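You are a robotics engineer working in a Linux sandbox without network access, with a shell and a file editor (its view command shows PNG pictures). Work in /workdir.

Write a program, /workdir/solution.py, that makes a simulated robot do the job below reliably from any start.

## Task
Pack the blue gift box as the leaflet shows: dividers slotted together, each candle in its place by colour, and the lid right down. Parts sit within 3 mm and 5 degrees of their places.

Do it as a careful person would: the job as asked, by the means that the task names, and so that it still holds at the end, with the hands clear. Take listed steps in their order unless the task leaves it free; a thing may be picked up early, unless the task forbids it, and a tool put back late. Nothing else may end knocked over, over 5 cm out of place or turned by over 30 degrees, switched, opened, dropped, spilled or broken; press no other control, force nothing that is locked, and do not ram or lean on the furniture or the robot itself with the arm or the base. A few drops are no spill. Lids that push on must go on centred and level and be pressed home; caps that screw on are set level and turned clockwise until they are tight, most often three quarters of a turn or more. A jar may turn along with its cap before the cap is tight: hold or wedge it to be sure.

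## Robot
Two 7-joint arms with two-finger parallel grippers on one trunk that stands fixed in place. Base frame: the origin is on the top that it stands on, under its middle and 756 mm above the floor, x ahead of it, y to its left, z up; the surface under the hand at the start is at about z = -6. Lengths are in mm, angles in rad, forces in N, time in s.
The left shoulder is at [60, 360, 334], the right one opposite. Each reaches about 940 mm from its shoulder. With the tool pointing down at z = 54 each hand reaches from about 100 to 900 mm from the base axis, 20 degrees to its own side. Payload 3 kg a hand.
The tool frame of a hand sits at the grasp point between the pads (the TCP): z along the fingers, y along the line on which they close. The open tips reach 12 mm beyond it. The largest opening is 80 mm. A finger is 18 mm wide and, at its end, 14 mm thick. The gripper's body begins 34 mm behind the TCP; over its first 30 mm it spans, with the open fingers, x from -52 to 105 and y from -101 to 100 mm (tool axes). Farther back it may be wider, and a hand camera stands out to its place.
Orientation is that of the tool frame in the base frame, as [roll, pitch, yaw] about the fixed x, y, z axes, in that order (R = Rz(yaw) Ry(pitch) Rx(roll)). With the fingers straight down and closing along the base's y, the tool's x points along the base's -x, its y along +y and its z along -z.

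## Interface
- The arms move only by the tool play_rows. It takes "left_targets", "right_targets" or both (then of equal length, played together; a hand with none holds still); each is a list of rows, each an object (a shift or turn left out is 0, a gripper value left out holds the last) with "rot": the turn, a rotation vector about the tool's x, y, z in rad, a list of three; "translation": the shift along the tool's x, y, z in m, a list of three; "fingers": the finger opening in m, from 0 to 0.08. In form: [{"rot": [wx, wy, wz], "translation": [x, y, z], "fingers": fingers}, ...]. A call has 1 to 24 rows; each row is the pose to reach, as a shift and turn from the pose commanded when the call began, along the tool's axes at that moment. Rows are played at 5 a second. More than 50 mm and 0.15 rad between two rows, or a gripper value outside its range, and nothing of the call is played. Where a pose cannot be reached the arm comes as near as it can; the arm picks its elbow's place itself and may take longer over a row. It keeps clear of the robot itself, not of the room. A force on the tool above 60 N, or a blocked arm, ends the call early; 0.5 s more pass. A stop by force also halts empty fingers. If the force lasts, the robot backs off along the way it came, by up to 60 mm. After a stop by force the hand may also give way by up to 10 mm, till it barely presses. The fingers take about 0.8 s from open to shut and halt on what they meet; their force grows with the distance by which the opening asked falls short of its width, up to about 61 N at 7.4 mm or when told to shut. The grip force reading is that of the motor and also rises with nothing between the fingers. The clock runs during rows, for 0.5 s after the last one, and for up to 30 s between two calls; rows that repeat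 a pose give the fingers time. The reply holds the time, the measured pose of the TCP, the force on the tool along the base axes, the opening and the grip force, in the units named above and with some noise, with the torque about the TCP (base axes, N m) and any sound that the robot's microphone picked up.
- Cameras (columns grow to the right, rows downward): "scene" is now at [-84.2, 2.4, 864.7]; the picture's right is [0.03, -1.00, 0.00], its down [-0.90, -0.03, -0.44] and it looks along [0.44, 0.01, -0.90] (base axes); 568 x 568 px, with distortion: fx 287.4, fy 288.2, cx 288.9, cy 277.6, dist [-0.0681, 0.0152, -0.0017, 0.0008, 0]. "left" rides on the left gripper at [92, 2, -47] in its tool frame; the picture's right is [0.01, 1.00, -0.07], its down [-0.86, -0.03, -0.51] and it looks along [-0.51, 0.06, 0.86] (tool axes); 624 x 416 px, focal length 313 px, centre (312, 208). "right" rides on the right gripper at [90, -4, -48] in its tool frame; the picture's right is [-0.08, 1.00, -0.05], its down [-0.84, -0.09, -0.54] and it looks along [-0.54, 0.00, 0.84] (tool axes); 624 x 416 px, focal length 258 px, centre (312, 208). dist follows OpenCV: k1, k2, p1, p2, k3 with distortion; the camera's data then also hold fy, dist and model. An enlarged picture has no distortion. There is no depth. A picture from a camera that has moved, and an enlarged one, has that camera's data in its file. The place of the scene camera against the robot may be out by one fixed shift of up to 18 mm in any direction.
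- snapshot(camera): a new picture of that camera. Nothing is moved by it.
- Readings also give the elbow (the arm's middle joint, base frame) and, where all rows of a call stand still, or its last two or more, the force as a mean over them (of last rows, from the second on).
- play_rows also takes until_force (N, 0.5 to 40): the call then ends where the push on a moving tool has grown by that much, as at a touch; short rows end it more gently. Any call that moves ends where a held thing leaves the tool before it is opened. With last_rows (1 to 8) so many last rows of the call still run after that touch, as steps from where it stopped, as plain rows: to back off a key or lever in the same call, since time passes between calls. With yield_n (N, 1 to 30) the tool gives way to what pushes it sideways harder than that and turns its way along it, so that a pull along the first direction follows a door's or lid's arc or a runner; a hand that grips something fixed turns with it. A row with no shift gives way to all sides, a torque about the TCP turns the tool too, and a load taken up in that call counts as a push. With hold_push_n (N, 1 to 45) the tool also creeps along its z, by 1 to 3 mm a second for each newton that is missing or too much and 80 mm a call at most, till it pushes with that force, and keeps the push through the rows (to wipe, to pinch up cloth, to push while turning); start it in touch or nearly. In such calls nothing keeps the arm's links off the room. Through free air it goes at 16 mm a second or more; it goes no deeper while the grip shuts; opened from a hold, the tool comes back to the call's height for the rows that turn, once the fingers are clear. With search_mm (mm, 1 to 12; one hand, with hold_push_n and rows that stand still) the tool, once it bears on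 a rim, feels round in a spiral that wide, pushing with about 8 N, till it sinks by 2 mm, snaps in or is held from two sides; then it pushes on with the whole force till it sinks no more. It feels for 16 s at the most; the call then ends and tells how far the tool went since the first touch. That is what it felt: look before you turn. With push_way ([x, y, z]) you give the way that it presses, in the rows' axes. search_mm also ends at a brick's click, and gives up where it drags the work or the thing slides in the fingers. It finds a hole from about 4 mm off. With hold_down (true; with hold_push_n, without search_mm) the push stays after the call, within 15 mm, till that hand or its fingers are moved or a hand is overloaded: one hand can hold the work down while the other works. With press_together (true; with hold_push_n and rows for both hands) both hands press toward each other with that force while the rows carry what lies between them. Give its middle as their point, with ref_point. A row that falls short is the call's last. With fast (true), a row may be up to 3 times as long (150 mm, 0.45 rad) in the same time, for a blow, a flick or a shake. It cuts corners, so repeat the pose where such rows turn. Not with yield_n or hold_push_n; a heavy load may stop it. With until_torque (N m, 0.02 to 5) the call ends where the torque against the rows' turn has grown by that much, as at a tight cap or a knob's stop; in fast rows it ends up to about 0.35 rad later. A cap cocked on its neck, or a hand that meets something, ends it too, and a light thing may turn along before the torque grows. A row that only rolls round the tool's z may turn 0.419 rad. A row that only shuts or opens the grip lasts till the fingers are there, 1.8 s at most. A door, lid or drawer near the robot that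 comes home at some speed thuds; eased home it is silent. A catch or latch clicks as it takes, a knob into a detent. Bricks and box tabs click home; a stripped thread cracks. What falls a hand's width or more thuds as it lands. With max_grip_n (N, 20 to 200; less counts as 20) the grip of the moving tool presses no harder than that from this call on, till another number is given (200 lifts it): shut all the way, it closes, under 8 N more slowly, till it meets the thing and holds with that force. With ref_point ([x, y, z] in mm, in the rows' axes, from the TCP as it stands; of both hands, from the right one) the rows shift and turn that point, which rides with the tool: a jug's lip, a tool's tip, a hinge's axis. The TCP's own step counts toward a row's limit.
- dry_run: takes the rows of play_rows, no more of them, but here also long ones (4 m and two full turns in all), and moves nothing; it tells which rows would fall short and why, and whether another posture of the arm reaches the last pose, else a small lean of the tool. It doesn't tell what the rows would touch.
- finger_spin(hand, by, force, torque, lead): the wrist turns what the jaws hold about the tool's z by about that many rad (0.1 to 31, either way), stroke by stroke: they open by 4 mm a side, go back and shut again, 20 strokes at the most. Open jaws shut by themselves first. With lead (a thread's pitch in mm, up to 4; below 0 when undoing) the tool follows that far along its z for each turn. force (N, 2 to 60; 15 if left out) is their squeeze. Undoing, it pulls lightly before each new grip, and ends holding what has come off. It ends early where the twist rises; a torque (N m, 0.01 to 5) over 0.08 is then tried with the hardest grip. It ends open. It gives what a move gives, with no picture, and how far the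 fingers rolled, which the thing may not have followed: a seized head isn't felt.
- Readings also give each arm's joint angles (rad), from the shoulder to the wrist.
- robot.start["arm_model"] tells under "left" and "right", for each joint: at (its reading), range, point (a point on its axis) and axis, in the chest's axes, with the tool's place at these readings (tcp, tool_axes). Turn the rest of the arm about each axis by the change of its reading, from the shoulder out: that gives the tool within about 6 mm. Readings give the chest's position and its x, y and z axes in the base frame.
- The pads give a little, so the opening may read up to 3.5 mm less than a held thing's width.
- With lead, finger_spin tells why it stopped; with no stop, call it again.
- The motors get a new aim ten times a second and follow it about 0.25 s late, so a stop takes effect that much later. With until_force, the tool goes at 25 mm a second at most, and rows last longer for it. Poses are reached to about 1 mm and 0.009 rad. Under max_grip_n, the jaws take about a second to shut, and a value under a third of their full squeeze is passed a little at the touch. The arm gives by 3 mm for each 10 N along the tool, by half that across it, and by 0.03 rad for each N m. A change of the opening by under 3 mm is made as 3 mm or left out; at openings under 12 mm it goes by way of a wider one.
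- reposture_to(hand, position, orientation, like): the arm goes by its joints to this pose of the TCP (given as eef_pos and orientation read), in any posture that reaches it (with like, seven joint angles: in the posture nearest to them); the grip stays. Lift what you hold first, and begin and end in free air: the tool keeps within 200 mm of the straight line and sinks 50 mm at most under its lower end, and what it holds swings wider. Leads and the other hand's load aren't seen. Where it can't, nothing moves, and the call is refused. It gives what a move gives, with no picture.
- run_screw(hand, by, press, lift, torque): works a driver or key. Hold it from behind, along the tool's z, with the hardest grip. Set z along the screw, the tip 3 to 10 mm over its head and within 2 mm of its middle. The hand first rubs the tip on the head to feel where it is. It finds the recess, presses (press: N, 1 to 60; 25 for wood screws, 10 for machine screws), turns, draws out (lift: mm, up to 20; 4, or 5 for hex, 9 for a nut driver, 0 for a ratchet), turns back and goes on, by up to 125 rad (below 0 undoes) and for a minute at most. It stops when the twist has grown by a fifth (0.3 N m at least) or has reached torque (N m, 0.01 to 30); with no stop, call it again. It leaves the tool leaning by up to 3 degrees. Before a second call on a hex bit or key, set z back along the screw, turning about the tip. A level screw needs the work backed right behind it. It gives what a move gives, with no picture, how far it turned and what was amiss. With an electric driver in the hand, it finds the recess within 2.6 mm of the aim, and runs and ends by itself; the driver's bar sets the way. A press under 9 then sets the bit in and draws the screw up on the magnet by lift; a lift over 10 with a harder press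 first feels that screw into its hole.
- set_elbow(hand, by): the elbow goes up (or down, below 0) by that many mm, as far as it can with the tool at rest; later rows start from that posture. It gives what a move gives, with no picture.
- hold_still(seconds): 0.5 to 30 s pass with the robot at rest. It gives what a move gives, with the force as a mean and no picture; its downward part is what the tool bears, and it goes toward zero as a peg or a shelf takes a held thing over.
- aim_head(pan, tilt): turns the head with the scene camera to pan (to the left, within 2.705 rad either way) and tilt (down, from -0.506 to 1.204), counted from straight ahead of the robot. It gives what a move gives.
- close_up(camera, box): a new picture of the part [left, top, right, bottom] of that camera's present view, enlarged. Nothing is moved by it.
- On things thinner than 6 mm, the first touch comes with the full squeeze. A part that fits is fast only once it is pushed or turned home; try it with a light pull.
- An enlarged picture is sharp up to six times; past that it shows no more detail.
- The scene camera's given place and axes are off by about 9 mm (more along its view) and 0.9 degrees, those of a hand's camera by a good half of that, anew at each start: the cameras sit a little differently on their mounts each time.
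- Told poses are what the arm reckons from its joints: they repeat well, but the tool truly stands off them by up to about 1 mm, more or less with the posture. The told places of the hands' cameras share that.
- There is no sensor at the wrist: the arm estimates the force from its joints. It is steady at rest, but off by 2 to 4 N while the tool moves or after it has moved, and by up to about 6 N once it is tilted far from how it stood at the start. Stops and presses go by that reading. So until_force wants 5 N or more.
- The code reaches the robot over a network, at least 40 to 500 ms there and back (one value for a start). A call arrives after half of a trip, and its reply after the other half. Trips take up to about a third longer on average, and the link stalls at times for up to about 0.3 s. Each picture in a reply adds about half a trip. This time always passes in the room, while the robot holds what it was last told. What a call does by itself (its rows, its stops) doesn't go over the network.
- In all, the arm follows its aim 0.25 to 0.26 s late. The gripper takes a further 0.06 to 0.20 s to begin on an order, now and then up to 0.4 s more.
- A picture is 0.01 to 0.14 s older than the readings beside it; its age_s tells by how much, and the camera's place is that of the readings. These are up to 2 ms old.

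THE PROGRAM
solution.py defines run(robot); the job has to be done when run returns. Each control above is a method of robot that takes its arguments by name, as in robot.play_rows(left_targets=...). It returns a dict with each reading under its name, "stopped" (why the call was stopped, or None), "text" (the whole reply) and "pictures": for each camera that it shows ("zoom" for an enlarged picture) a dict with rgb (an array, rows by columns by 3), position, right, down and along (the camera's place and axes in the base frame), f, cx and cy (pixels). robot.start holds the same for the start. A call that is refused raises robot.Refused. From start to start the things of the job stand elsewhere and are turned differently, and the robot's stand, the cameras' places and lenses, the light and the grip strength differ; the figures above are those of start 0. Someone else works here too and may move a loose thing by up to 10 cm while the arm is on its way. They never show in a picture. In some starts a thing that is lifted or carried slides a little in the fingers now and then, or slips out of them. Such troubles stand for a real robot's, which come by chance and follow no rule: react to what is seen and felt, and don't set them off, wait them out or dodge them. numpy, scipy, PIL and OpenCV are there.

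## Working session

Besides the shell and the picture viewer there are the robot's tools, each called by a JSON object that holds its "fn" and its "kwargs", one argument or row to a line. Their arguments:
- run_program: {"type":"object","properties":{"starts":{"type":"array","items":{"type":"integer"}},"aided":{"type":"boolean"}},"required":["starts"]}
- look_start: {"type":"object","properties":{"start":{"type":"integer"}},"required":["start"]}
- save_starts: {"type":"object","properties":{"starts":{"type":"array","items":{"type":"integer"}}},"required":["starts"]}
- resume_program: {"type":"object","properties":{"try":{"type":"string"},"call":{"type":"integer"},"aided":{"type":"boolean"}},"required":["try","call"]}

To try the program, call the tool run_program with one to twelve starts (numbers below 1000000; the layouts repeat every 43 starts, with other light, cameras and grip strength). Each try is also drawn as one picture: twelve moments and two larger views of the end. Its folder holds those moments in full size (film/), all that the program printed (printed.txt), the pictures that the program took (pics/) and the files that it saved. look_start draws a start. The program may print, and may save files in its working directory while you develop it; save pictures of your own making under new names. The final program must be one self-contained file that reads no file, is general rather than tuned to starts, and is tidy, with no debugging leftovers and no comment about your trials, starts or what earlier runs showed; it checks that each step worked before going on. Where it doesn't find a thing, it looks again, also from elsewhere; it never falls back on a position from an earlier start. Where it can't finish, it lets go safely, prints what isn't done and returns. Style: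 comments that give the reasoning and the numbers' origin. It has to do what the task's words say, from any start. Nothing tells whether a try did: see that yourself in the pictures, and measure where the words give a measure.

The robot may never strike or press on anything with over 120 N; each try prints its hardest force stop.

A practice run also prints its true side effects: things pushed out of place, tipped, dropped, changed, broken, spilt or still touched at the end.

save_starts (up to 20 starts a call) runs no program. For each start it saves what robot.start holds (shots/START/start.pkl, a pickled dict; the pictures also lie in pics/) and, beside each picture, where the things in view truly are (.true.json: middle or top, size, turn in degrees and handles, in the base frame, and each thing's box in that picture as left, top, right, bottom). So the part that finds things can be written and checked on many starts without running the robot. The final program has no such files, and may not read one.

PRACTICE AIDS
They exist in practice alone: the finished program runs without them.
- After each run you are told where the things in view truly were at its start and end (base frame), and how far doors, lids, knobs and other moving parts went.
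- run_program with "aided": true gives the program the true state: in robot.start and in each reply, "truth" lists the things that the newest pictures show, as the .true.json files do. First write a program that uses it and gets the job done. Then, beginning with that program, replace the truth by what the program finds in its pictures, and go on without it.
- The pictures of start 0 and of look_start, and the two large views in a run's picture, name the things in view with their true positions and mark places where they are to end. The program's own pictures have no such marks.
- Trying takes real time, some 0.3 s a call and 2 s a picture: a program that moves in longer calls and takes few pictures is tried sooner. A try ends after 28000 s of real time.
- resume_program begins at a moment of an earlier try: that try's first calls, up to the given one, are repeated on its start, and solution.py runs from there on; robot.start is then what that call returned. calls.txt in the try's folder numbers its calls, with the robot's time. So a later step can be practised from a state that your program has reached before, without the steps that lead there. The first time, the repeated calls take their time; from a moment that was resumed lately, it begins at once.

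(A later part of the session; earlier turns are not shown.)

View /workdir/m.png

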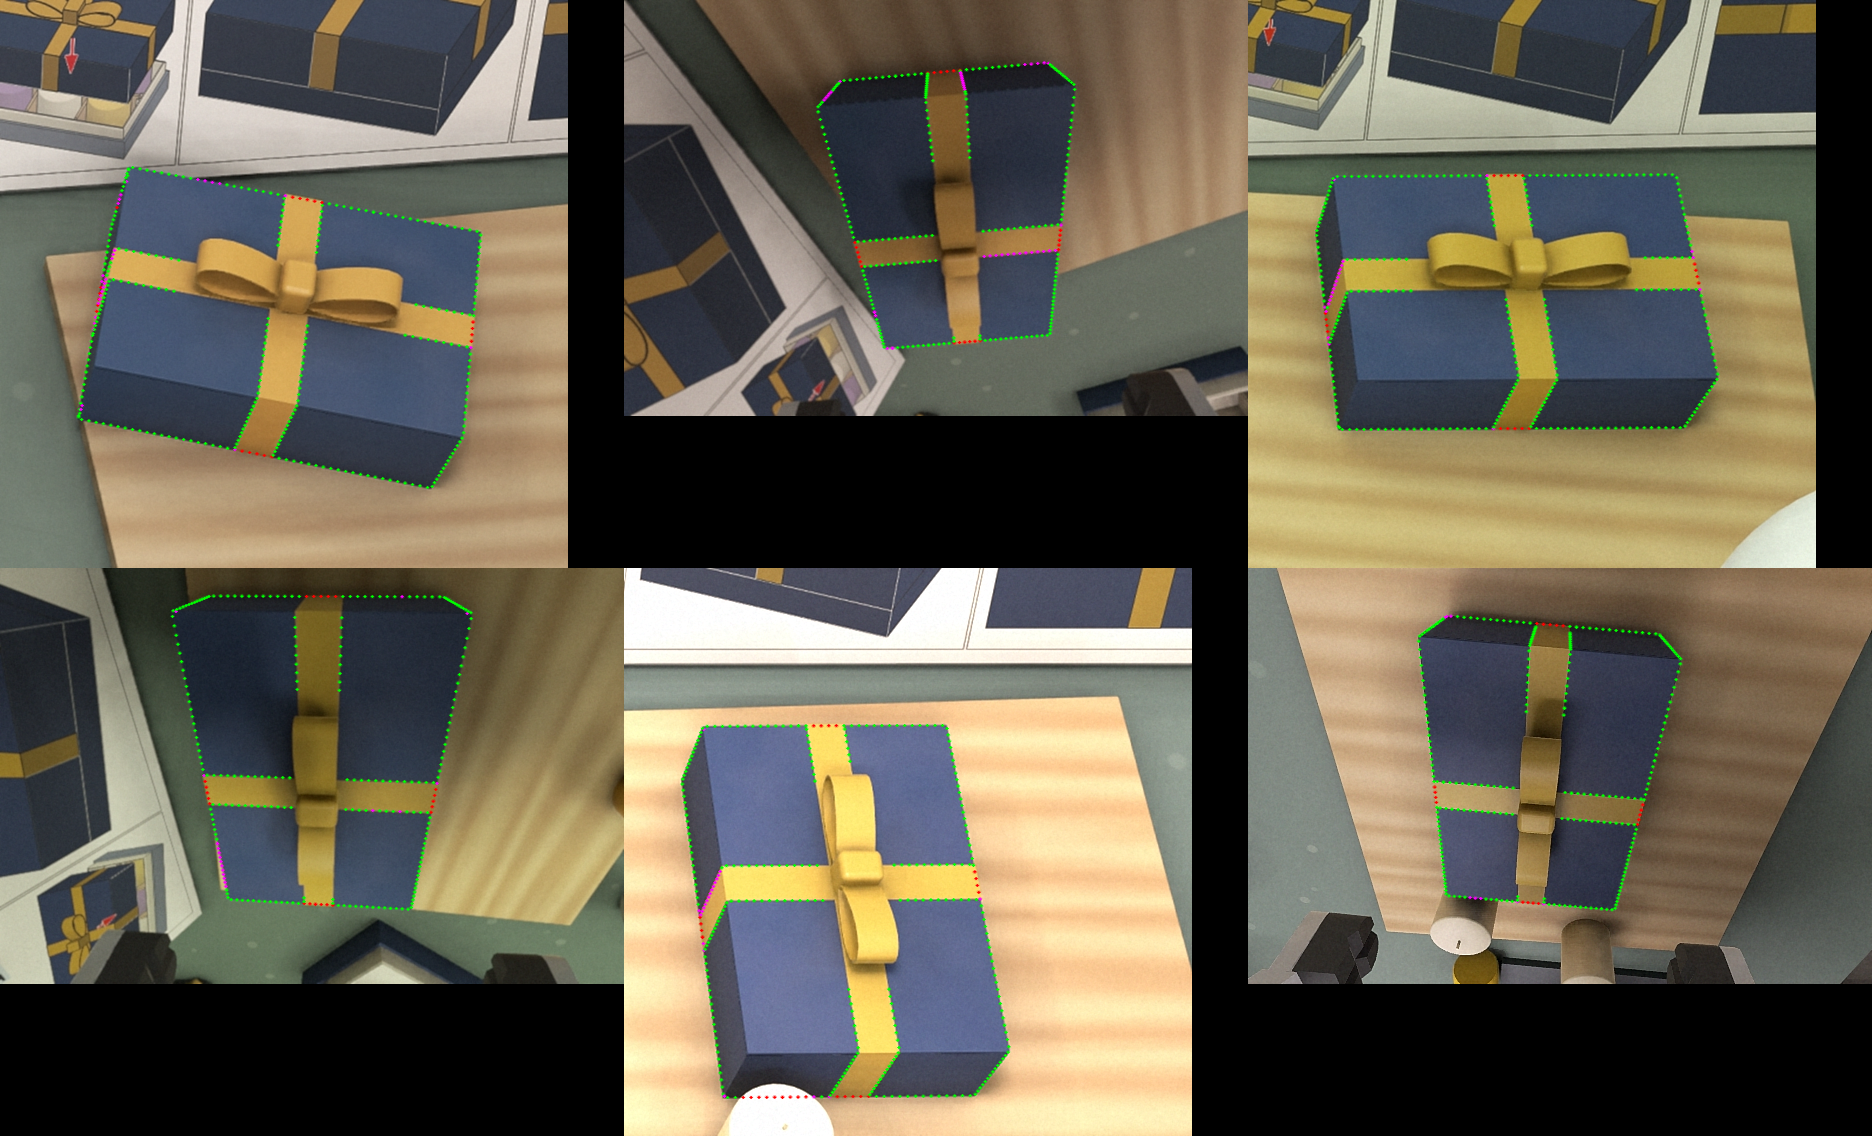

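```bash
cd /workdir && ls -la . dev && cat dev/p1_geom.py
```

```text
.:
total 2924
drwxr-xr-x  7 agent agent    4096 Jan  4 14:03 .
drwxr-xr-x 22 root  root     4096 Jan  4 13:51 ..
drwxr-xr-x  2 agent agent    4096 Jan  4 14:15 dev
-rw-r--r--  1 agent agent 2423466 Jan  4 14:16 m.png
-rw-r--r--  1 agent agent  473839 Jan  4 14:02 m2.png
-rw-r--r--  1 agent agent     533 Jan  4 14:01 mont.py
drwxr-xr-x  2 agent agent    4096 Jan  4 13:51 pics
drwxr-xr-x 20 agent agent    4096 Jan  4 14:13 runs
drwxr-xr-x 33 agent agent    4096 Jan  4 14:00 shots
-rw-r--r--  1 agent agent     440 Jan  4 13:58 show_truth.py
-rw-r--r--  1 agent agent   19118 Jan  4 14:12 solution.py
drwxr-xr-x  3 agent agent    4096 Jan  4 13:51 start0
-rw-r--r--  1 agent agent   34901 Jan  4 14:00 truth_all.txt

dev:
total 76
drwxr-xr-x 2 agent agent 4096 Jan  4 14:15 .
drwxr-xr-x 7 agent agent 4096 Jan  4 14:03 ..
-rw-r--r-- 1 agent agent 7135 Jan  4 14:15 cal.pkl
-rw-r--r-- 1 agent agent 3989 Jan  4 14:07 collect.py
-rw-r--r-- 1 agent agent 2316 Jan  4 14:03 kin0.py
-rw-r--r-- 1 agent agent 1738 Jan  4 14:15 off.py
-rw-r--r-- 1 agent agent 8017 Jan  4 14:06 p1_geom.py
-rw-r--r-- 1 agent agent 9825 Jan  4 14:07 p2_arm.py
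-rw-r--r-- 1 agent agent 9012 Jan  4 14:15 p3_sight.py
-rw-r--r-- 1 agent agent 1451 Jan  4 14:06 t1.py
-rw-r--r-- 1 agent agent 1276 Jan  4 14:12 t2.py
-rw-r--r-- 1 agent agent 1718 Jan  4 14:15 t3.py
-rw-r--r-- 1 agent agent 2825 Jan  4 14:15 t4.py
import itertools

import cv2
import numpy as np
from scipy import ndimage
from scipy.spatial.transform import Rotation

HANDS = ("left", "right")
X, Y, Z = np.eye(3)


class Trouble(Exception):
    """A step did not work; its caller may look again and try anew."""


# ---------------------------------------------------------------- geometry
# Poses are 4 x 4 matrices, lengths are in mm. A solid is convex and is kept as its planes
# (rows n, d with n.p + d > 0 outside), which serves both for clearance and for sight lines.

def unit(v):
    v = np.asarray(v, float)
    return v / (np.linalg.norm(v, axis=-1, keepdims=True) + 1e-12)


def pose(turn_matrix=np.eye(3), place=(0, 0, 0)):
    out = np.eye(4)
    out[:3, :3], out[:3, 3] = turn_matrix, place
    return out


def shift(*place):
    return pose(place=place)


def turn(vector):
    return pose(cv2.Rodrigues(np.array(vector, float))[0])


def twist(six):
    """The pose made of a shift (first three) and a rotation vector (last three)."""
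    return shift(*six[:3]) @ turn(six[3:])


def untwist(frame):
    return np.r_[frame[:3, 3], Rotation.from_matrix(frame[:3, :3]).as_rotvec()]


def inv(frame):
    return pose(frame[:3, :3].T, -frame[:3, :3].T @ frame[:3, 3])


def carry(frame, points):
    return np.asarray(points, float) @ frame[:3, :3].T + frame[:3, 3]


def flat(x, y, z, yaw=0.0):
    return shift(x, y, z) @ turn(Z * yaw)


def yaw_of(frame):
    return np.arctan2(frame[1, 0], frame[0, 0])


DOWN = pose(np.diag([-1.0, 1.0, -1.0]))  # the tool with its fingers straight down


def block(low, high):
    return np.r_[np.c_[np.eye(3), -np.array(high, float)], np.c_[-np.eye(3), low]]


def drum(radius, bottom, top):
    a = np.arange(16) * np.pi / 8
    return np.r_[np.c_[np.cos(a), np.sin(a), 0 * a, 0 * a - radius],
                 [[0, 0, 1, -top], [0, 0, -1, bottom]]]


def moved(frame, solids):
    back = inv(frame)
    return [planes @ back for planes in solids]


def clearance(centres, radii, solids):
    """The least gap between spheres (..., n, 3) and solids; it errs low beside an edge."""
    gap = np.full(centres.shape[:-1], 1e3)
    for planes in solids:
        gap = np.minimum(gap, (centres @ planes[:, :3].T + planes[:, 3]).max(-1))
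    return (gap - radii).min(-1)


def sphere_gap(centres, radii, others):
    """The least gap between spheres (..., n, 3) and other spheres (rows x, y, z, r)."""
    apart = np.linalg.norm(centres[..., None, :] - others[:, :3], axis=-1)
    return (apart - others[:, 3] - radii[:, None]).min((-1, -2))


def spheres(xs, ys, zs, radius):
    return np.array([(*p, radius) for p in itertools.product(xs, ys, zs)], float)


def carry_spheres(frame, balls):
    return np.c_[carry(frame, balls[:, :3]), balls[:, 3]]


# -------------------------------------------------------------- kinematics

def spin(axis, angles):
    return Rotation.from_rotvec(np.outer(angles, axis)).as_matrix()


def apply(turns, vectors):
    return (turns @ vectors[..., None])[..., 0]


def angle_about(axis, u, v):
    """The turn about the axis that brings u nearest to v."""
    return np.arctan2(np.cross(u, v) @ axis, (u * v).sum(-1) - (u @ axis) * (v @ axis))


def two_angles(first, second, u, v, branch):
    """Turns about two crossing axes that take u to v (Paden and Kahan's second problem)."""
    c, normal = first @ second, np.cross(first, second)
    a = (v @ first - c * (u @ second)) / (1 - c * c)
    b = (u @ second - c * (v @ first)) / (1 - c * c)
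    rest = ((v * v).sum(-1) - a * a - b * b - 2 * a * b * c) / (1 - c * c)
    via = np.outer(a, first) + np.outer(b, second) + np.outer(branch * np.sqrt(abs(rest)), normal)
    return angle_about(first, via, v), angle_about(second, u, via), rest > 0


class Chain:
    """One arm's joints, from the arm model that the robot gives at the start."""

    def __init__(self, model, chest):
        self.at = np.array(model["at"])
        self.low, self.high = np.array(model["range"]).T
        self.point = carry(chest, model["point"])
        self.axis = unit(np.array(model["axis"]) @ chest[:3, :3].T)
        axes = Rotation.from_matrix(np.array(model["tool_axes"]).T).as_matrix()
        self.tool = chest @ pose(axes, model["tcp"])

    def forward(self, postures):
        """Tool poses, joint points and joint axes for rows of joint angles."""
        change = np.atleast_2d(postures) - self.at
        link = np.tile(np.eye(4), (len(change), 1, 1))
        points, axes = [], []
        for point, axis, angles in zip(self.point, self.axis, change.T):
            points.append(link[:, :3, :3] @ point + link[:, :3, 3])
            axes.append(link[:, :3, :3] @ axis)
            link[:, :3, :3] = link[:, :3, :3] @ spin(axis, angles)
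            link[:, :3, 3] = points[-1] - link[:, :3, :3] @ point
        return link @ self.tool, points, axes

    def postures(self, tool, margin=0.05):
        """All postures for a tool pose. The last joint is swept; the rest then follows in
        closed form, as three axes meet in the shoulder and two in the wrist."""
        a, (shoulder, elbow, wrist, flange) = self.axis, self.point[[0, 3, 4, 6]]
        sweep = np.arange(self.low[6] + margin, self.high[6] - margin, 0.03) - self.at[6]
        q7, wrist_branch, shoulder_branch = (g.ravel() for g in np.meshgrid(sweep, [-1, 1], [-1, 1]))
        whole = tool @ inv(self.tool)
        link6 = whole[:3, :3] @ spin(a[6], -q7)
        reach = carry(whole, flange) + link6 @ (wrist - flange) - shoulder
        upper, fore = np.linalg.norm(shoulder - elbow), np.linalg.norm(wrist - elbow)
        bend = (upper ** 2 + fore ** 2 - (reach ** 2).sum(1)) / (2 * upper * fore)
        folded = angle_about(a[3], wrist - elbow, shoulder - elbow)
        q4 = folded - np.sign(folded) * np.arccos(np.clip(bend, -1, 1))
        q5, q6, wrist_ok = two_angles(a[4], a[5], apply(link6.transpose(0, 2, 1), -reach),
                                      spin(a[3], -q4) @ (shoulder - elbow) + elbow - wrist, wrist_branch)
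        link3 = link6 @ spin(a[5], -q6) @ spin(a[4], -q5) @ spin(a[3], -q4)
        q1, q2, shoulder_ok = two_angles(a[0], a[1], a[2], link3 @ a[2], shoulder_branch)
        q3 = angle_about(a[2], a[1], spin(a[1], -q2) @ spin(a[0], -q1) @ link3 @ a[1])
        q = (np.c_[q1, q2, q3, q4, q5, q6, q7] + self.at - self.low) % (2 * np.pi) + self.low
        inside = ((q > self.low + margin - 1e-6) & (q < self.high - margin)).all(1)
        return q[inside & wrist_ok & shoulder_ok & (abs(bend) < 0.99)]

    def strain(self, postures):
        """How awkward postures are: joints near their ends, a low elbow, a stretched arm."""
        room = np.minimum(postures - self.low, self.high - postures)
        _, points, axes = self.forward(postures)
        stretch = np.linalg.norm(points[4] - points[0], axis=1) / self.length()
        return (3 * np.exp(-room / 0.15).sum(1) + 4 * axes[3][:, 2] ** 2
                + 0.3 * postures[:, 2] ** 2 + 3 * np.exp((stretch - 1) / 0.02)
                + 5 * (points[3][:, 2] < points[0][:, 2]))

    def length(self):
        shoulder, elbow, wrist = self.point[[0, 3, 4]]
        return np.linalg.norm(shoulder - elbow) + np.linalg.norm(wrist - elbow)

    def links(self, postures):
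        """Tool poses, and spheres (centres, radii) that cover the arm from shoulder to wrist.
        The links are about 120 mm thick in the pictures, and twice that across the joints."""
        tools, p, a = self.forward(postures)
        along = a[4] * ((p[3] - p[4]) * a[4]).sum(1, keepdims=True)
        balls = [(p[0] + side * 65 * a[1], 62) for side in (-1, 0, 1)]
        balls += [(p[0] + t * (p[2] - p[0]), 62) for t in (0.25, 0.5, 0.75)]
        balls += [(p[3] + side * 50 * a[3], 62) for side in (-1, 1)]
        balls += [(p[4] + t * along, 58) for t in (1, 0.8, 0.6, 0.4, 0.2, 0)]
        balls += [(p[4] + t * along + side * 75 * a[5], 50) for side in (-1, 1) for t in (0, 0.25)]
        return tools, np.stack([b[0] for b in balls], 1), np.array([b[1] for b in balls], float)
```

```bash
cd /workdir && cat dev/p2_arm.py
```

```text
# ------------------------------------------------------------------ motion

# The arms stay over the bench and the robot's own stand: the room's walls are close beyond.
FENCE = [np.array([plane], float) for plane in ([0, 1, 0, 740], [0, -1, 0, 760], [1, 0, 0, 280])]
POLE = np.r_[spheres([-20], [0], range(0, 900, 60), 50), spheres([40], [0], [0], 40)]  # carries the head


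def hand_spheres(gap, mount):
    """Spheres over fingers, gripper body, camera and flange, in the tool frame. The sizes are
    those of the robot's description; the body's slim waist is measured from pictures."""
    inner = gap / 2
    both = lambda *ys: [side * (inner + y) for side in (-1, 1) for y in ys]
    camera = mount[:3, 3] - 14 * mount[:3, 2]
    return np.r_[spheres([-6, 0, 6], both(3, 11), [-3, 9], 3.3),
                 spheres([-4, 4], both(15), [-14], 6), spheres([-4, 4], both(18), [-26], 7),
                 spheres([0], np.linspace(-82, 82, 11), [-55], 22),
                 spheres([0], np.linspace(-72, 72, 5), [-76], 32),
                 spheres([-41], [-7, 7], [-48, -64], 13),
                 [(*camera, 25), (60, 0, -75, 18), (0, 0, -130, 50), (0, 0, -180, 55), (0, 0, -235, 55)],
                 spheres([0], [-55, 55], [-128], 35)]


class Arm:
    """One arm: its readings, its camera's mount, and moves that keep clear of known things."""

    def __init__(self, rig, name):
        self.rig, self.name = rig, name
        start = rig.readings
        self.side = 1 if name == "left" else -1
        self.chain = Chain(start["arm_model"][name],
                           pose(np.array(start["chest axes"]).T, start["chest position"]))
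        self.aim = self.tool
        self.mount = inv(self.tool) @ told_pose(start["pictures"][name])
        self.load = np.zeros((0, 4))  # spheres over what the hand carries
        x, y, _ = self.chain.point[0]
        self.column = np.r_[spheres([x], [y], range(70, 300, 35), 60), spheres([x - 20, x - 80], [y], [10], 92)]

    def read(self, what):
        return np.array(self.rig.readings[f"{self.name}_{what}"])

    @property
    def tool(self):
        return pose(Rotation.from_euler("xyz", self.read("orientation")).as_matrix(), self.read("eef_pos"))

    @property
    def gap(self):
        return float(self.read("finger_gap"))

    @property
    def other(self):
        return self.rig.arms["left" if self.name == "right" else "right"]

    def hand(self, gap=None):
        return np.r_[hand_spheres(self.gap if gap is None else gap, self.mount), self.load]

    def body(self):
        tools, centres, radii = self.chain.links(self.read("joint angles"))
        return np.r_[np.c_[centres[0], radii], carry_spheres(tools[0], self.hand())]

    def hand_room(self, tool, solids, gap):
        """The hand's clearance at a tool pose, from things and from the robot's fixed parts."""
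        balls = carry_spheres(tool, hand_spheres(gap, self.mount))
        fixed = np.r_[POLE, self.column, self.other.column]
        return min(clearance(balls[:, :3], balls[:, 3], solids), sphere_gap(balls[:, :3], balls[:, 3], fixed) - 12)

    def link_room(self, postures, solids, beside=None):
        """The links' clearance from things, from the robot itself and from `beside` (spheres)."""
        tools, centres, radii = self.chain.links(postures)
        fixed = np.r_[POLE, self.other.column] if beside is None else np.r_[POLE, self.other.column, beside]
        room = np.minimum(clearance(centres, radii, solids + FENCE), sphere_gap(centres, radii, fixed) - 10)
        bulk = hand_spheres(0, self.mount)
        bulk = bulk[bulk[:, 3] > 24]
        hand = np.einsum("nij,kj->nki", tools[:, :3, :3], bulk[:, :3]) + tools[:, None, :3, 3]
        apart = np.linalg.norm(hand[:, :, None] - centres[:, None, :6], axis=-1)  # shoulder and upper arm
        return np.minimum(room, (apart - bulk[:, 3:] - radii[:6]).min((1, 2)))

    def plan(self, tools, solids, start=None, beside=None):
        """(cost, posture) for the first tool pose, such that the others follow without a change
        of posture; the cost is infinite where there is none."""
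        start = self.read("joint angles") if start is None else start
        postures = costs = None
        for tool in tools[::-1]:
            options = self.chain.postures(tool)
            if len(options):
                options = options[self.link_room(options, solids, beside) > 12]
            if not len(options):
                return np.inf, None
            strain = self.chain.strain(options)
            if postures is not None:
                jump = np.linalg.norm(options[:, None] - postures, axis=-1)
                strain = np.maximum(strain, (costs + np.where(jump < 1.2, 2 * jump ** 2, np.inf)).min(1))
            postures, costs = options, strain
        costs = costs + 0.25 * np.linalg.norm(postures - start, axis=1)
        return costs.min(), postures[costs.argmin()]

    def route(self, goal, solids):
        """Closely spaced postures from here to the goal: straight through joint space where
        that is free, else by the shortest of many random detours."""
        start, hand, beside = self.read("joint angles"), self.hand(), self.other.body()
        fixed = np.r_[POLE, self.column, self.other.column, beside]

        def room(postures):
            tools = self.chain.forward(postures)[0]
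            centres = np.einsum("nij,kj->nki", tools[:, :3, :3], hand[:, :3]) + tools[:, None, :3, 3]
            return np.min([self.link_room(postures, solids, beside), sphere_gap(centres, hand[:, 3], fixed) - 5,
                           clearance(centres, hand[:, 3], solids + FENCE)], axis=0)

        ends = np.minimum(room(np.array([start, goal])), 20) - 2
        random = np.random.default_rng(0)
        thirds = np.linspace(start, goal, 4)[1:3]
        bends = random.normal(size=(400, 1, 7)) + 0.5 * random.normal(size=(400, 2, 7))
        detours = np.clip(thirds + bends * np.linspace(0, 0.7, 400)[:, None, None],
                          self.chain.low + 0.06, self.chain.high - 0.06)
        for vias in detours:
            knots = [start, *vias, goal]
            path = np.vstack([np.linspace(a, b, 2 + int(abs(b - a).max() / 0.08))
                              for a, b in zip(knots, knots[1:])])
            # 18 mm are kept, except close to an end that is itself tighter.
            near = np.linalg.norm(path[:, None] - [start, goal], axis=-1)
            needed = np.minimum(18, (ends + 15 * near).min(1))
            if (room(path[::4]) > needed[::4]).all() and (room(path) > needed).all():
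                return path
        raise Trouble(f"no free way for the {self.name} arm")

    def travel(self, tool, posture, solids):
        """Goes through free air by the joints, in legs so short that the robot's own way
        between their ends is the one that was checked."""
        path = self.route(posture, solids)
        tools = self.chain.forward(path)[0]
        tools[-1] = tool
        places = tools[:, :3, 3]

        def off_chord(points):
            return np.linalg.norm(np.cross(points - points[0], unit(points[-1] - points[0])), axis=1).max()

        def one_leg(i, j):
            steps = path[i:j + 1] - path[i]
            bent = np.linalg.norm(steps - np.outer(steps @ unit(steps[-1]), unit(steps[-1])), axis=1).max()
            sinks = min(places[i, 2], places[j, 2]) - places[i:j + 1, 2].min()
            return bent < 0.01 and sinks < 30 and off_chord(places[i:j + 1]) < 140

        i = 0
        while i < len(path) - 1:
            i = next((j for j in range(len(path) - 1, i, -1) if one_leg(i, j)), i + 1)
            reply = self.rig.call("reposture_to", hand=self.name, position=places[i].tolist(),
                                  orientation=Rotation.from_matrix(tools[i, :3, :3]).as_euler("xyz").tolist(),
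                                  like=path[i].tolist())
            self.aim = self.tool if reply["stopped"] else tools[i]
            if reply["stopped"]:
                raise Trouble(f"the {self.name} arm was stopped: {reply['stopped']}")

    def rows(self, tool, step):
        move = untwist(inv(self.aim) @ tool)
        count = max(np.linalg.norm(move[:3]) / step, np.linalg.norm(move[3:]) / 0.1, 1)
        count = min(24, int(np.ceil(count)))
        return [{"translation": (move[:3] * k / count / 1000).tolist(), "rot": (move[3:] * k / count).tolist()}
                for k in range(1, count + 1)]

    def reaches(self, tool):
        return "fall short" not in self.rig.call("dry_run", **{f"{self.name}_targets": self.rows(tool, 20)})["text"]

    def line(self, tool, step=20, **options):
        """A straight move of `step` mm a row. Returns why it stopped early, or None."""
        stopped = self.rig.call("play_rows", **{f"{self.name}_targets": self.rows(tool, step)}, **options)["stopped"]
        self.aim = self.tool if stopped else tool
        return stopped

    def fingers(self, gap, **options):
        self.rig.call("play_rows", **{f"{self.name}_targets": [{"fingers": gap / 1000}] * 2}, **options)


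class Rig:
    """The robot: its latest readings, its arms and its cameras."""

    def __init__(self, robot):
        self.robot = robot
        self.readings = dict(robot.start)
        self.lenses = dict(robot.start["pictures"])
        self.arms = {name: Arm(self, name) for name in HANDS}

    def call(self, control, **arguments):
        try:
            reply = getattr(self.robot, control)(**arguments)
        except self.robot.Refused as refusal:
            raise Trouble(f"{control} was refused: {refusal}") from refusal
        self.readings.update(reply)
        return reply


def told_pose(picture):
    axes = np.array([picture["right"], picture["down"], picture["along"]]).T
    return pose(Rotation.from_matrix(axes).as_matrix(), picture["position"])
```

```bash
cd /workdir && cat dev/p3_sight.py; cat dev/off.py
```

```text
# ------------------------------------------------------------------- sight
# Pictures are used as logarithms of their colours: a step across an edge is then the same
# under any exposure and colour cast. A tone says which way that step must go, seen from the
# edge's inner side.

LIGHT = np.array([1, 1, 1]) / 3
BLUE = np.array([-0.5, -0.5, 1])
PURPLE = np.array([0.5, -1, 0.5])
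RED = np.array([1.0, -1, 0])
YELLOW = -BLUE
ANY = np.zeros(3)
FAINTEST = 0.045  # the weakest step that counts as an edge: about three times the grain


def cuts(solids, points, ways, begin=0.0):
    """Whether the lines from points along ways pass through a solid (pared by 0.15 mm, so that
    a thing does not hide its own edges)."""
    hit = np.zeros(len(points), bool)
    for planes in solids:
        height, rate = points @ planes[:, :3].T + planes[:, 3] + 0.15, ways @ planes[:, :3].T + 1e-12
        at = -height / rate
        hit |= np.where(rate < 0, at, begin).max(1, initial=begin) < np.where(rate > 0, at, 1).min(1, initial=1)
    return hit


class View:
    """A picture without distortion, its camera's pose, and the robot's spheres at that time."""

    def __init__(self, camera, picture, frame, robot_spheres):
        self.camera, self.frame, self.robot_spheres = camera, frame, robot_spheres
        self.f, self.centre = picture["f"], np.array([picture["cx"], picture["cy"]]) - 0.5
        self.rgb = np.asarray(picture["rgb"])
        self.size = np.array(self.rgb.shape[1::-1])
        # The offset keeps the grain of dark places from passing for edges.
        self.log = np.log(cv2.GaussianBlur(self.rgb.astype(np.float32), (0, 0), 0.7) + 25)

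    @property
    def eye(self):
        return self.frame[:3, 3]

    def project(self, points):
        local = carry(inv(self.frame), points)
        return self.centre + self.f * local[..., :2] / np.maximum(local[..., 2:], 1)

    def rays(self, pixels):
        slope = (np.asarray(pixels, float) - self.centre) / self.f
        return np.concatenate([slope, np.ones_like(slope[..., :1])], -1) @ self.frame[:3, :3].T

    def on_level(self, pixels, z):
        rays = self.rays(pixels)
        return self.eye + rays * (z - self.eye[2]) / np.minimum(rays[..., 2:], -1e-3)

    def shows(self, points, solids=()):
        pixels = self.project(points)
        ways = self.eye - points
        balls = self.robot_spheres
        to_ball = balls[:, :3] - points[:, None]
        along = np.clip((to_ball * ways[:, None]).sum(-1) / (ways ** 2).sum(-1)[:, None], 0, 1)
        behind_robot = (np.linalg.norm(to_ball - along[..., None] * ways[:, None], axis=-1) < balls[:, 3] + 1).any(1)
        return ((pixels > 3) & (pixels < self.size - 4)).all(1) & ~behind_robot & ~cuts(solids, points, ways)


def sample(image, pixels, border=cv2.BORDER_REPLICATE):
    return cv2.remap(image, np.clip(pixels, -1e4, 1e4).astype(np.float32), None, cv2.INTER_LINEAR, borderMode=border)


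def edge(a, b, inward, tone, outline=False, spacing=3.0):
    """Points on a straight edge, as rows: place, way along, way to the inner side, tone, and
    whether it counts only where it is the thing's outline."""
    a, b = np.array(a, float), np.array(b, float)
    count = max(1, int(np.linalg.norm(b - a) / spacing))
    places = a + np.outer((np.arange(count) + 0.5) / count, b - a)
    return np.c_[places, np.tile(np.r_[unit(b - a), unit(inward), tone, outline], (count, 1))]


def mirrored(*edges):
    """Edges of one quarter, mirrored into all four."""
    rows = np.vstack(edges)
    return np.vstack([rows * np.r_[[x, y, 1] * 3, [1] * 4] for x in (1, -1) for y in (1, -1)])


def loop(x, y, z, inward, upward, tone, outline=False):
    """A level rectangle of edges with the half sides x and y."""
    return mirrored(edge([0, y, z], [x, y, z], [0, -inward, upward], tone, outline),
                    edge([x, 0, z], [x, y, z], [-inward, 0, upward], tone, outline))


def trace(view, thing, hiders, reach):
    """Seeks a thing's visible edges within `reach` mm of where its pose puts them. Returns
    the edge points (thing's frame), the pixels found, their normals, and which were found."""
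    frame = thing.scaled
    rows = thing.shape.edges(carry(np.linalg.inv(frame), view.eye))
    points, own = carry(frame, rows[:, :3]), thing.solids
    along, inward = rows[:, 3:6] @ frame[:3, :3].T, rows[:, 6:9] @ frame[:3, :3].T
    across = np.cross(along, unit(view.eye - points))
    keep = view.shows(points, own + hiders) & (np.linalg.norm(across, axis=1) > 0.2)
    across = unit(across) * np.sign((across * inward).sum(1, keepdims=True))
    keep &= ~((rows[:, 12] > 0) & cuts(own, points - 0.8 * across, view.eye - points, begin=-1.0))
    if keep.sum() < 3:
        return np.zeros((0, 3)), np.zeros((0, 2)), np.zeros((0, 2)), np.zeros(0, bool)
    rows, points = rows[keep], points[keep]
    pixels = view.project(points)
    tangent = unit(view.project(points + along[keep]) - pixels)
    normal = tangent[:, ::-1] * [1, -1]
    per_mm = ((view.project(points + across[keep]) - pixels) * normal).sum(1, keepdims=True)
    normal, per_mm = normal * np.sign(per_mm), abs(per_mm)
    ticks = np.arange(-20, 21)
    stride = np.maximum(0.6, reach * per_mm / 16)
    line = pixels[:, None] + (stride * ticks)[..., None] * normal[:, None]
    profile = np.mean([sample(view.log, line + (k * per_mm * tangent)[:, None])
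                       for k in (-1, -0.5, 0, 0.5, 1)], axis=0)
    rise = 4 * ndimage.gaussian_filter1d(profile, 1.0, axis=1, order=1)
    tone = rows[:, None, 9:12]
    step = np.where(tone.any(-1), (rise * tone).sum(-1),
                    0.7 * np.hypot(rise @ LIGHT, 1.5 * np.hypot(rise @ BLUE, rise @ RED)))
    off = abs(stride * ticks / per_mm) / reach
    peak = (step >= np.roll(step, 1, 1)) & (step > np.roll(step, -1, 1)) & (off <= 1) & (step > FAINTEST)
    # Of several steps the nearer one wins, unless it is much the weaker.
    best = np.where(peak, np.sqrt(np.clip(step, 0, 0.4)) * (1 - 0.6 * off), -1).argmax(1).clip(1, 39)
    # A logarithm draws an edge toward its dark side, so its middle is taken on the plain values.
    plain = np.maximum(step, 0) * np.exp(profile @ LIGHT)
    weight = (plain * np.exp(-0.5 * ((ticks - ticks[best, None]) / 2.0) ** 2)) ** 2 + 1e-12
    found = (weight @ ticks / weight.sum(1))[:, None] * stride
    return rows[:, :3], pixels + found * normal, normal / per_mm, peak.any(1)


def misses(view, thing, traced):
    """How far each edge point lies from the edge that was found for it, in mm."""
    points, pixels, normals, _ = traced
    return ((view.project(carry(thing.scaled, points)) - pixels) * normals).sum(1)


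def support(views, thing, hiders=(), within=0.7):
    """The share of a thing's visible edge points that have an edge under them, and their number."""
    hits = []
    for view in views:
        near = max(within, 1.2 * np.linalg.norm(thing.place - view.eye) / view.f)
        traced = trace(view, thing, list(hiders), 2 * near)
        hits += list(traced[3] & (abs(misses(view, thing, traced)) < near))
    return (np.mean(hits) if hits else 0.0), len(hits)


def adjust(pairs, setter, spread, reaches, hiders=lambda thing: []):
    """Fits things to pictures. `setter(x)` moves things or cameras by the numbers x, which are
    expected within `spread` of zero; the edges are sought anew within each of the `reaches`."""
    spread = np.array(spread, float)
    x = np.zeros(len(spread))
    for reach in reaches:
        setter(x * spread)
        traces = [trace(view, thing, hiders(thing), reach) for view, thing in pairs]

        def errors(values):
            setter(values * spread)
            return np.concatenate([misses(*pair, t)[t[3]] for pair, t in zip(pairs, traces)])

        miss = errors(x)
        slopes = np.array([errors(x + 1e-3 * e) - miss for e in np.eye(len(x))]).T / 1e-3
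        move = np.zeros(len(x))
        for tolerance in reach * np.geomspace(0.6, 0.15, 6):
            # Neighbouring points err alike, so each counts as a tenth of a measurement.
            weight = 0.1 / tolerance ** 2 / (1 + ((miss + slopes @ move) / tolerance) ** 2) ** 1.5
            move = -np.linalg.solve((slopes.T * weight) @ slopes + np.eye(len(x)), (slopes.T * weight) @ miss + x)
        x += move
    setter(x * spread)
    return x * spread


class Shape:
    def __init__(self, solids, *edges):
        self.solids, self.rows = solids, np.vstack(edges)

    def edges(self, eye):
        return self.rows


class Thing:
    """A shape at a pose. The set's parts all share one scale, which is measured on the box."""
    scale = 1.0

    def __init__(self, name, shape, frame):
        self.name, self.shape, self.frame = name, shape, frame

    @property
    def place(self):
        return self.frame[:3, 3]

    @property
    def scaled(self):
        return self.frame @ np.diag([self.scale] * 3 + [1])

    @property
    def solids(self):
        return moved(self.frame, [planes * [1, 1, 1, self.scale] for planes in self.shape.solids])
import pickle,glob,time,sys
for _f in ('p1_geom','p2_arm','p3_sight'): exec(open(f'/workdir/dev/{_f}.py').read())
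np.set_printoptions(precision=2,suppress=True,linewidth=200)
from PIL import Image
def load(path):
    D=pickle.load(open(path+'/log.pkl','rb'))
    class R: start=D['start']
    rig=Rig(R); V=[]
    for e in D['log']:
        rig.readings.update(e['rd']); T=told_pose(e['pic'])
        b=np.vstack([a.body() for a in rig.arms.values()]+[a.column for a in rig.arms.values()]+[POLE[:3]])
        b=b[np.linalg.norm(b[:,:3]-T[:3,3],axis=1)>b[:,3]+10]
        v=View(e['cam'],e['pic'],T,b); v.told=T; v.tag=e['tag']; v.zoom=e['zoom']; v.rd=e['rd']; v.tool=rig.arms[e['cam']].tool if e['cam']!='scene' else None; V.append(v)
    return V,D['truth'],rig
RUNS=sorted(glob.glob('/workdir/runs/00[78]_start*'),key=lambda s:int(s.split('start')[-1]))
def draw(v,things,reach=1.5,hiders=[],k=1):
    im=cv2.resize(v.rgb,None,fx=k,fy=k,interpolation=cv2.INTER_CUBIC).copy()
    for t in things:
        tr=trace(v,t,hiders+[s for o in things if o is not t for s in o.solids],reach); m=misses(v,t,tr)
        for p,ok,mm in zip(v.project(carry(t.scaled,tr[0])),tr[3],m):
            cv2.circle(im,tuple(int(x) for x in np.round(((p+.5)*k-.5)*8)),8,(255,0,0) if not ok else (0,255,0) if abs(mm)<.4 else (255,0,255),-1,cv2.LINE_AA,3)
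    return im
def sheet(ims,n,out='/workdir/m.png',k=1):
    ims=[cv2.resize(i,None,fx=k,fy=k,interpolation=cv2.INTER_AREA) for i in ims]
    h=max(i.shape[0] for i in ims); w=max(i.shape[1] for i in ims); M=np.zeros((h*((len(ims)+n-1)//n),w*n,3),np.uint8)
    for j,i in enumerate(ims): M[j//n*h:j//n*h+i.shape[0],j%n*w:j%n*w+i.shape[1]]=i if i.ndim==3 else i[...,None]
    Image.fromarray(M).save(out)
```

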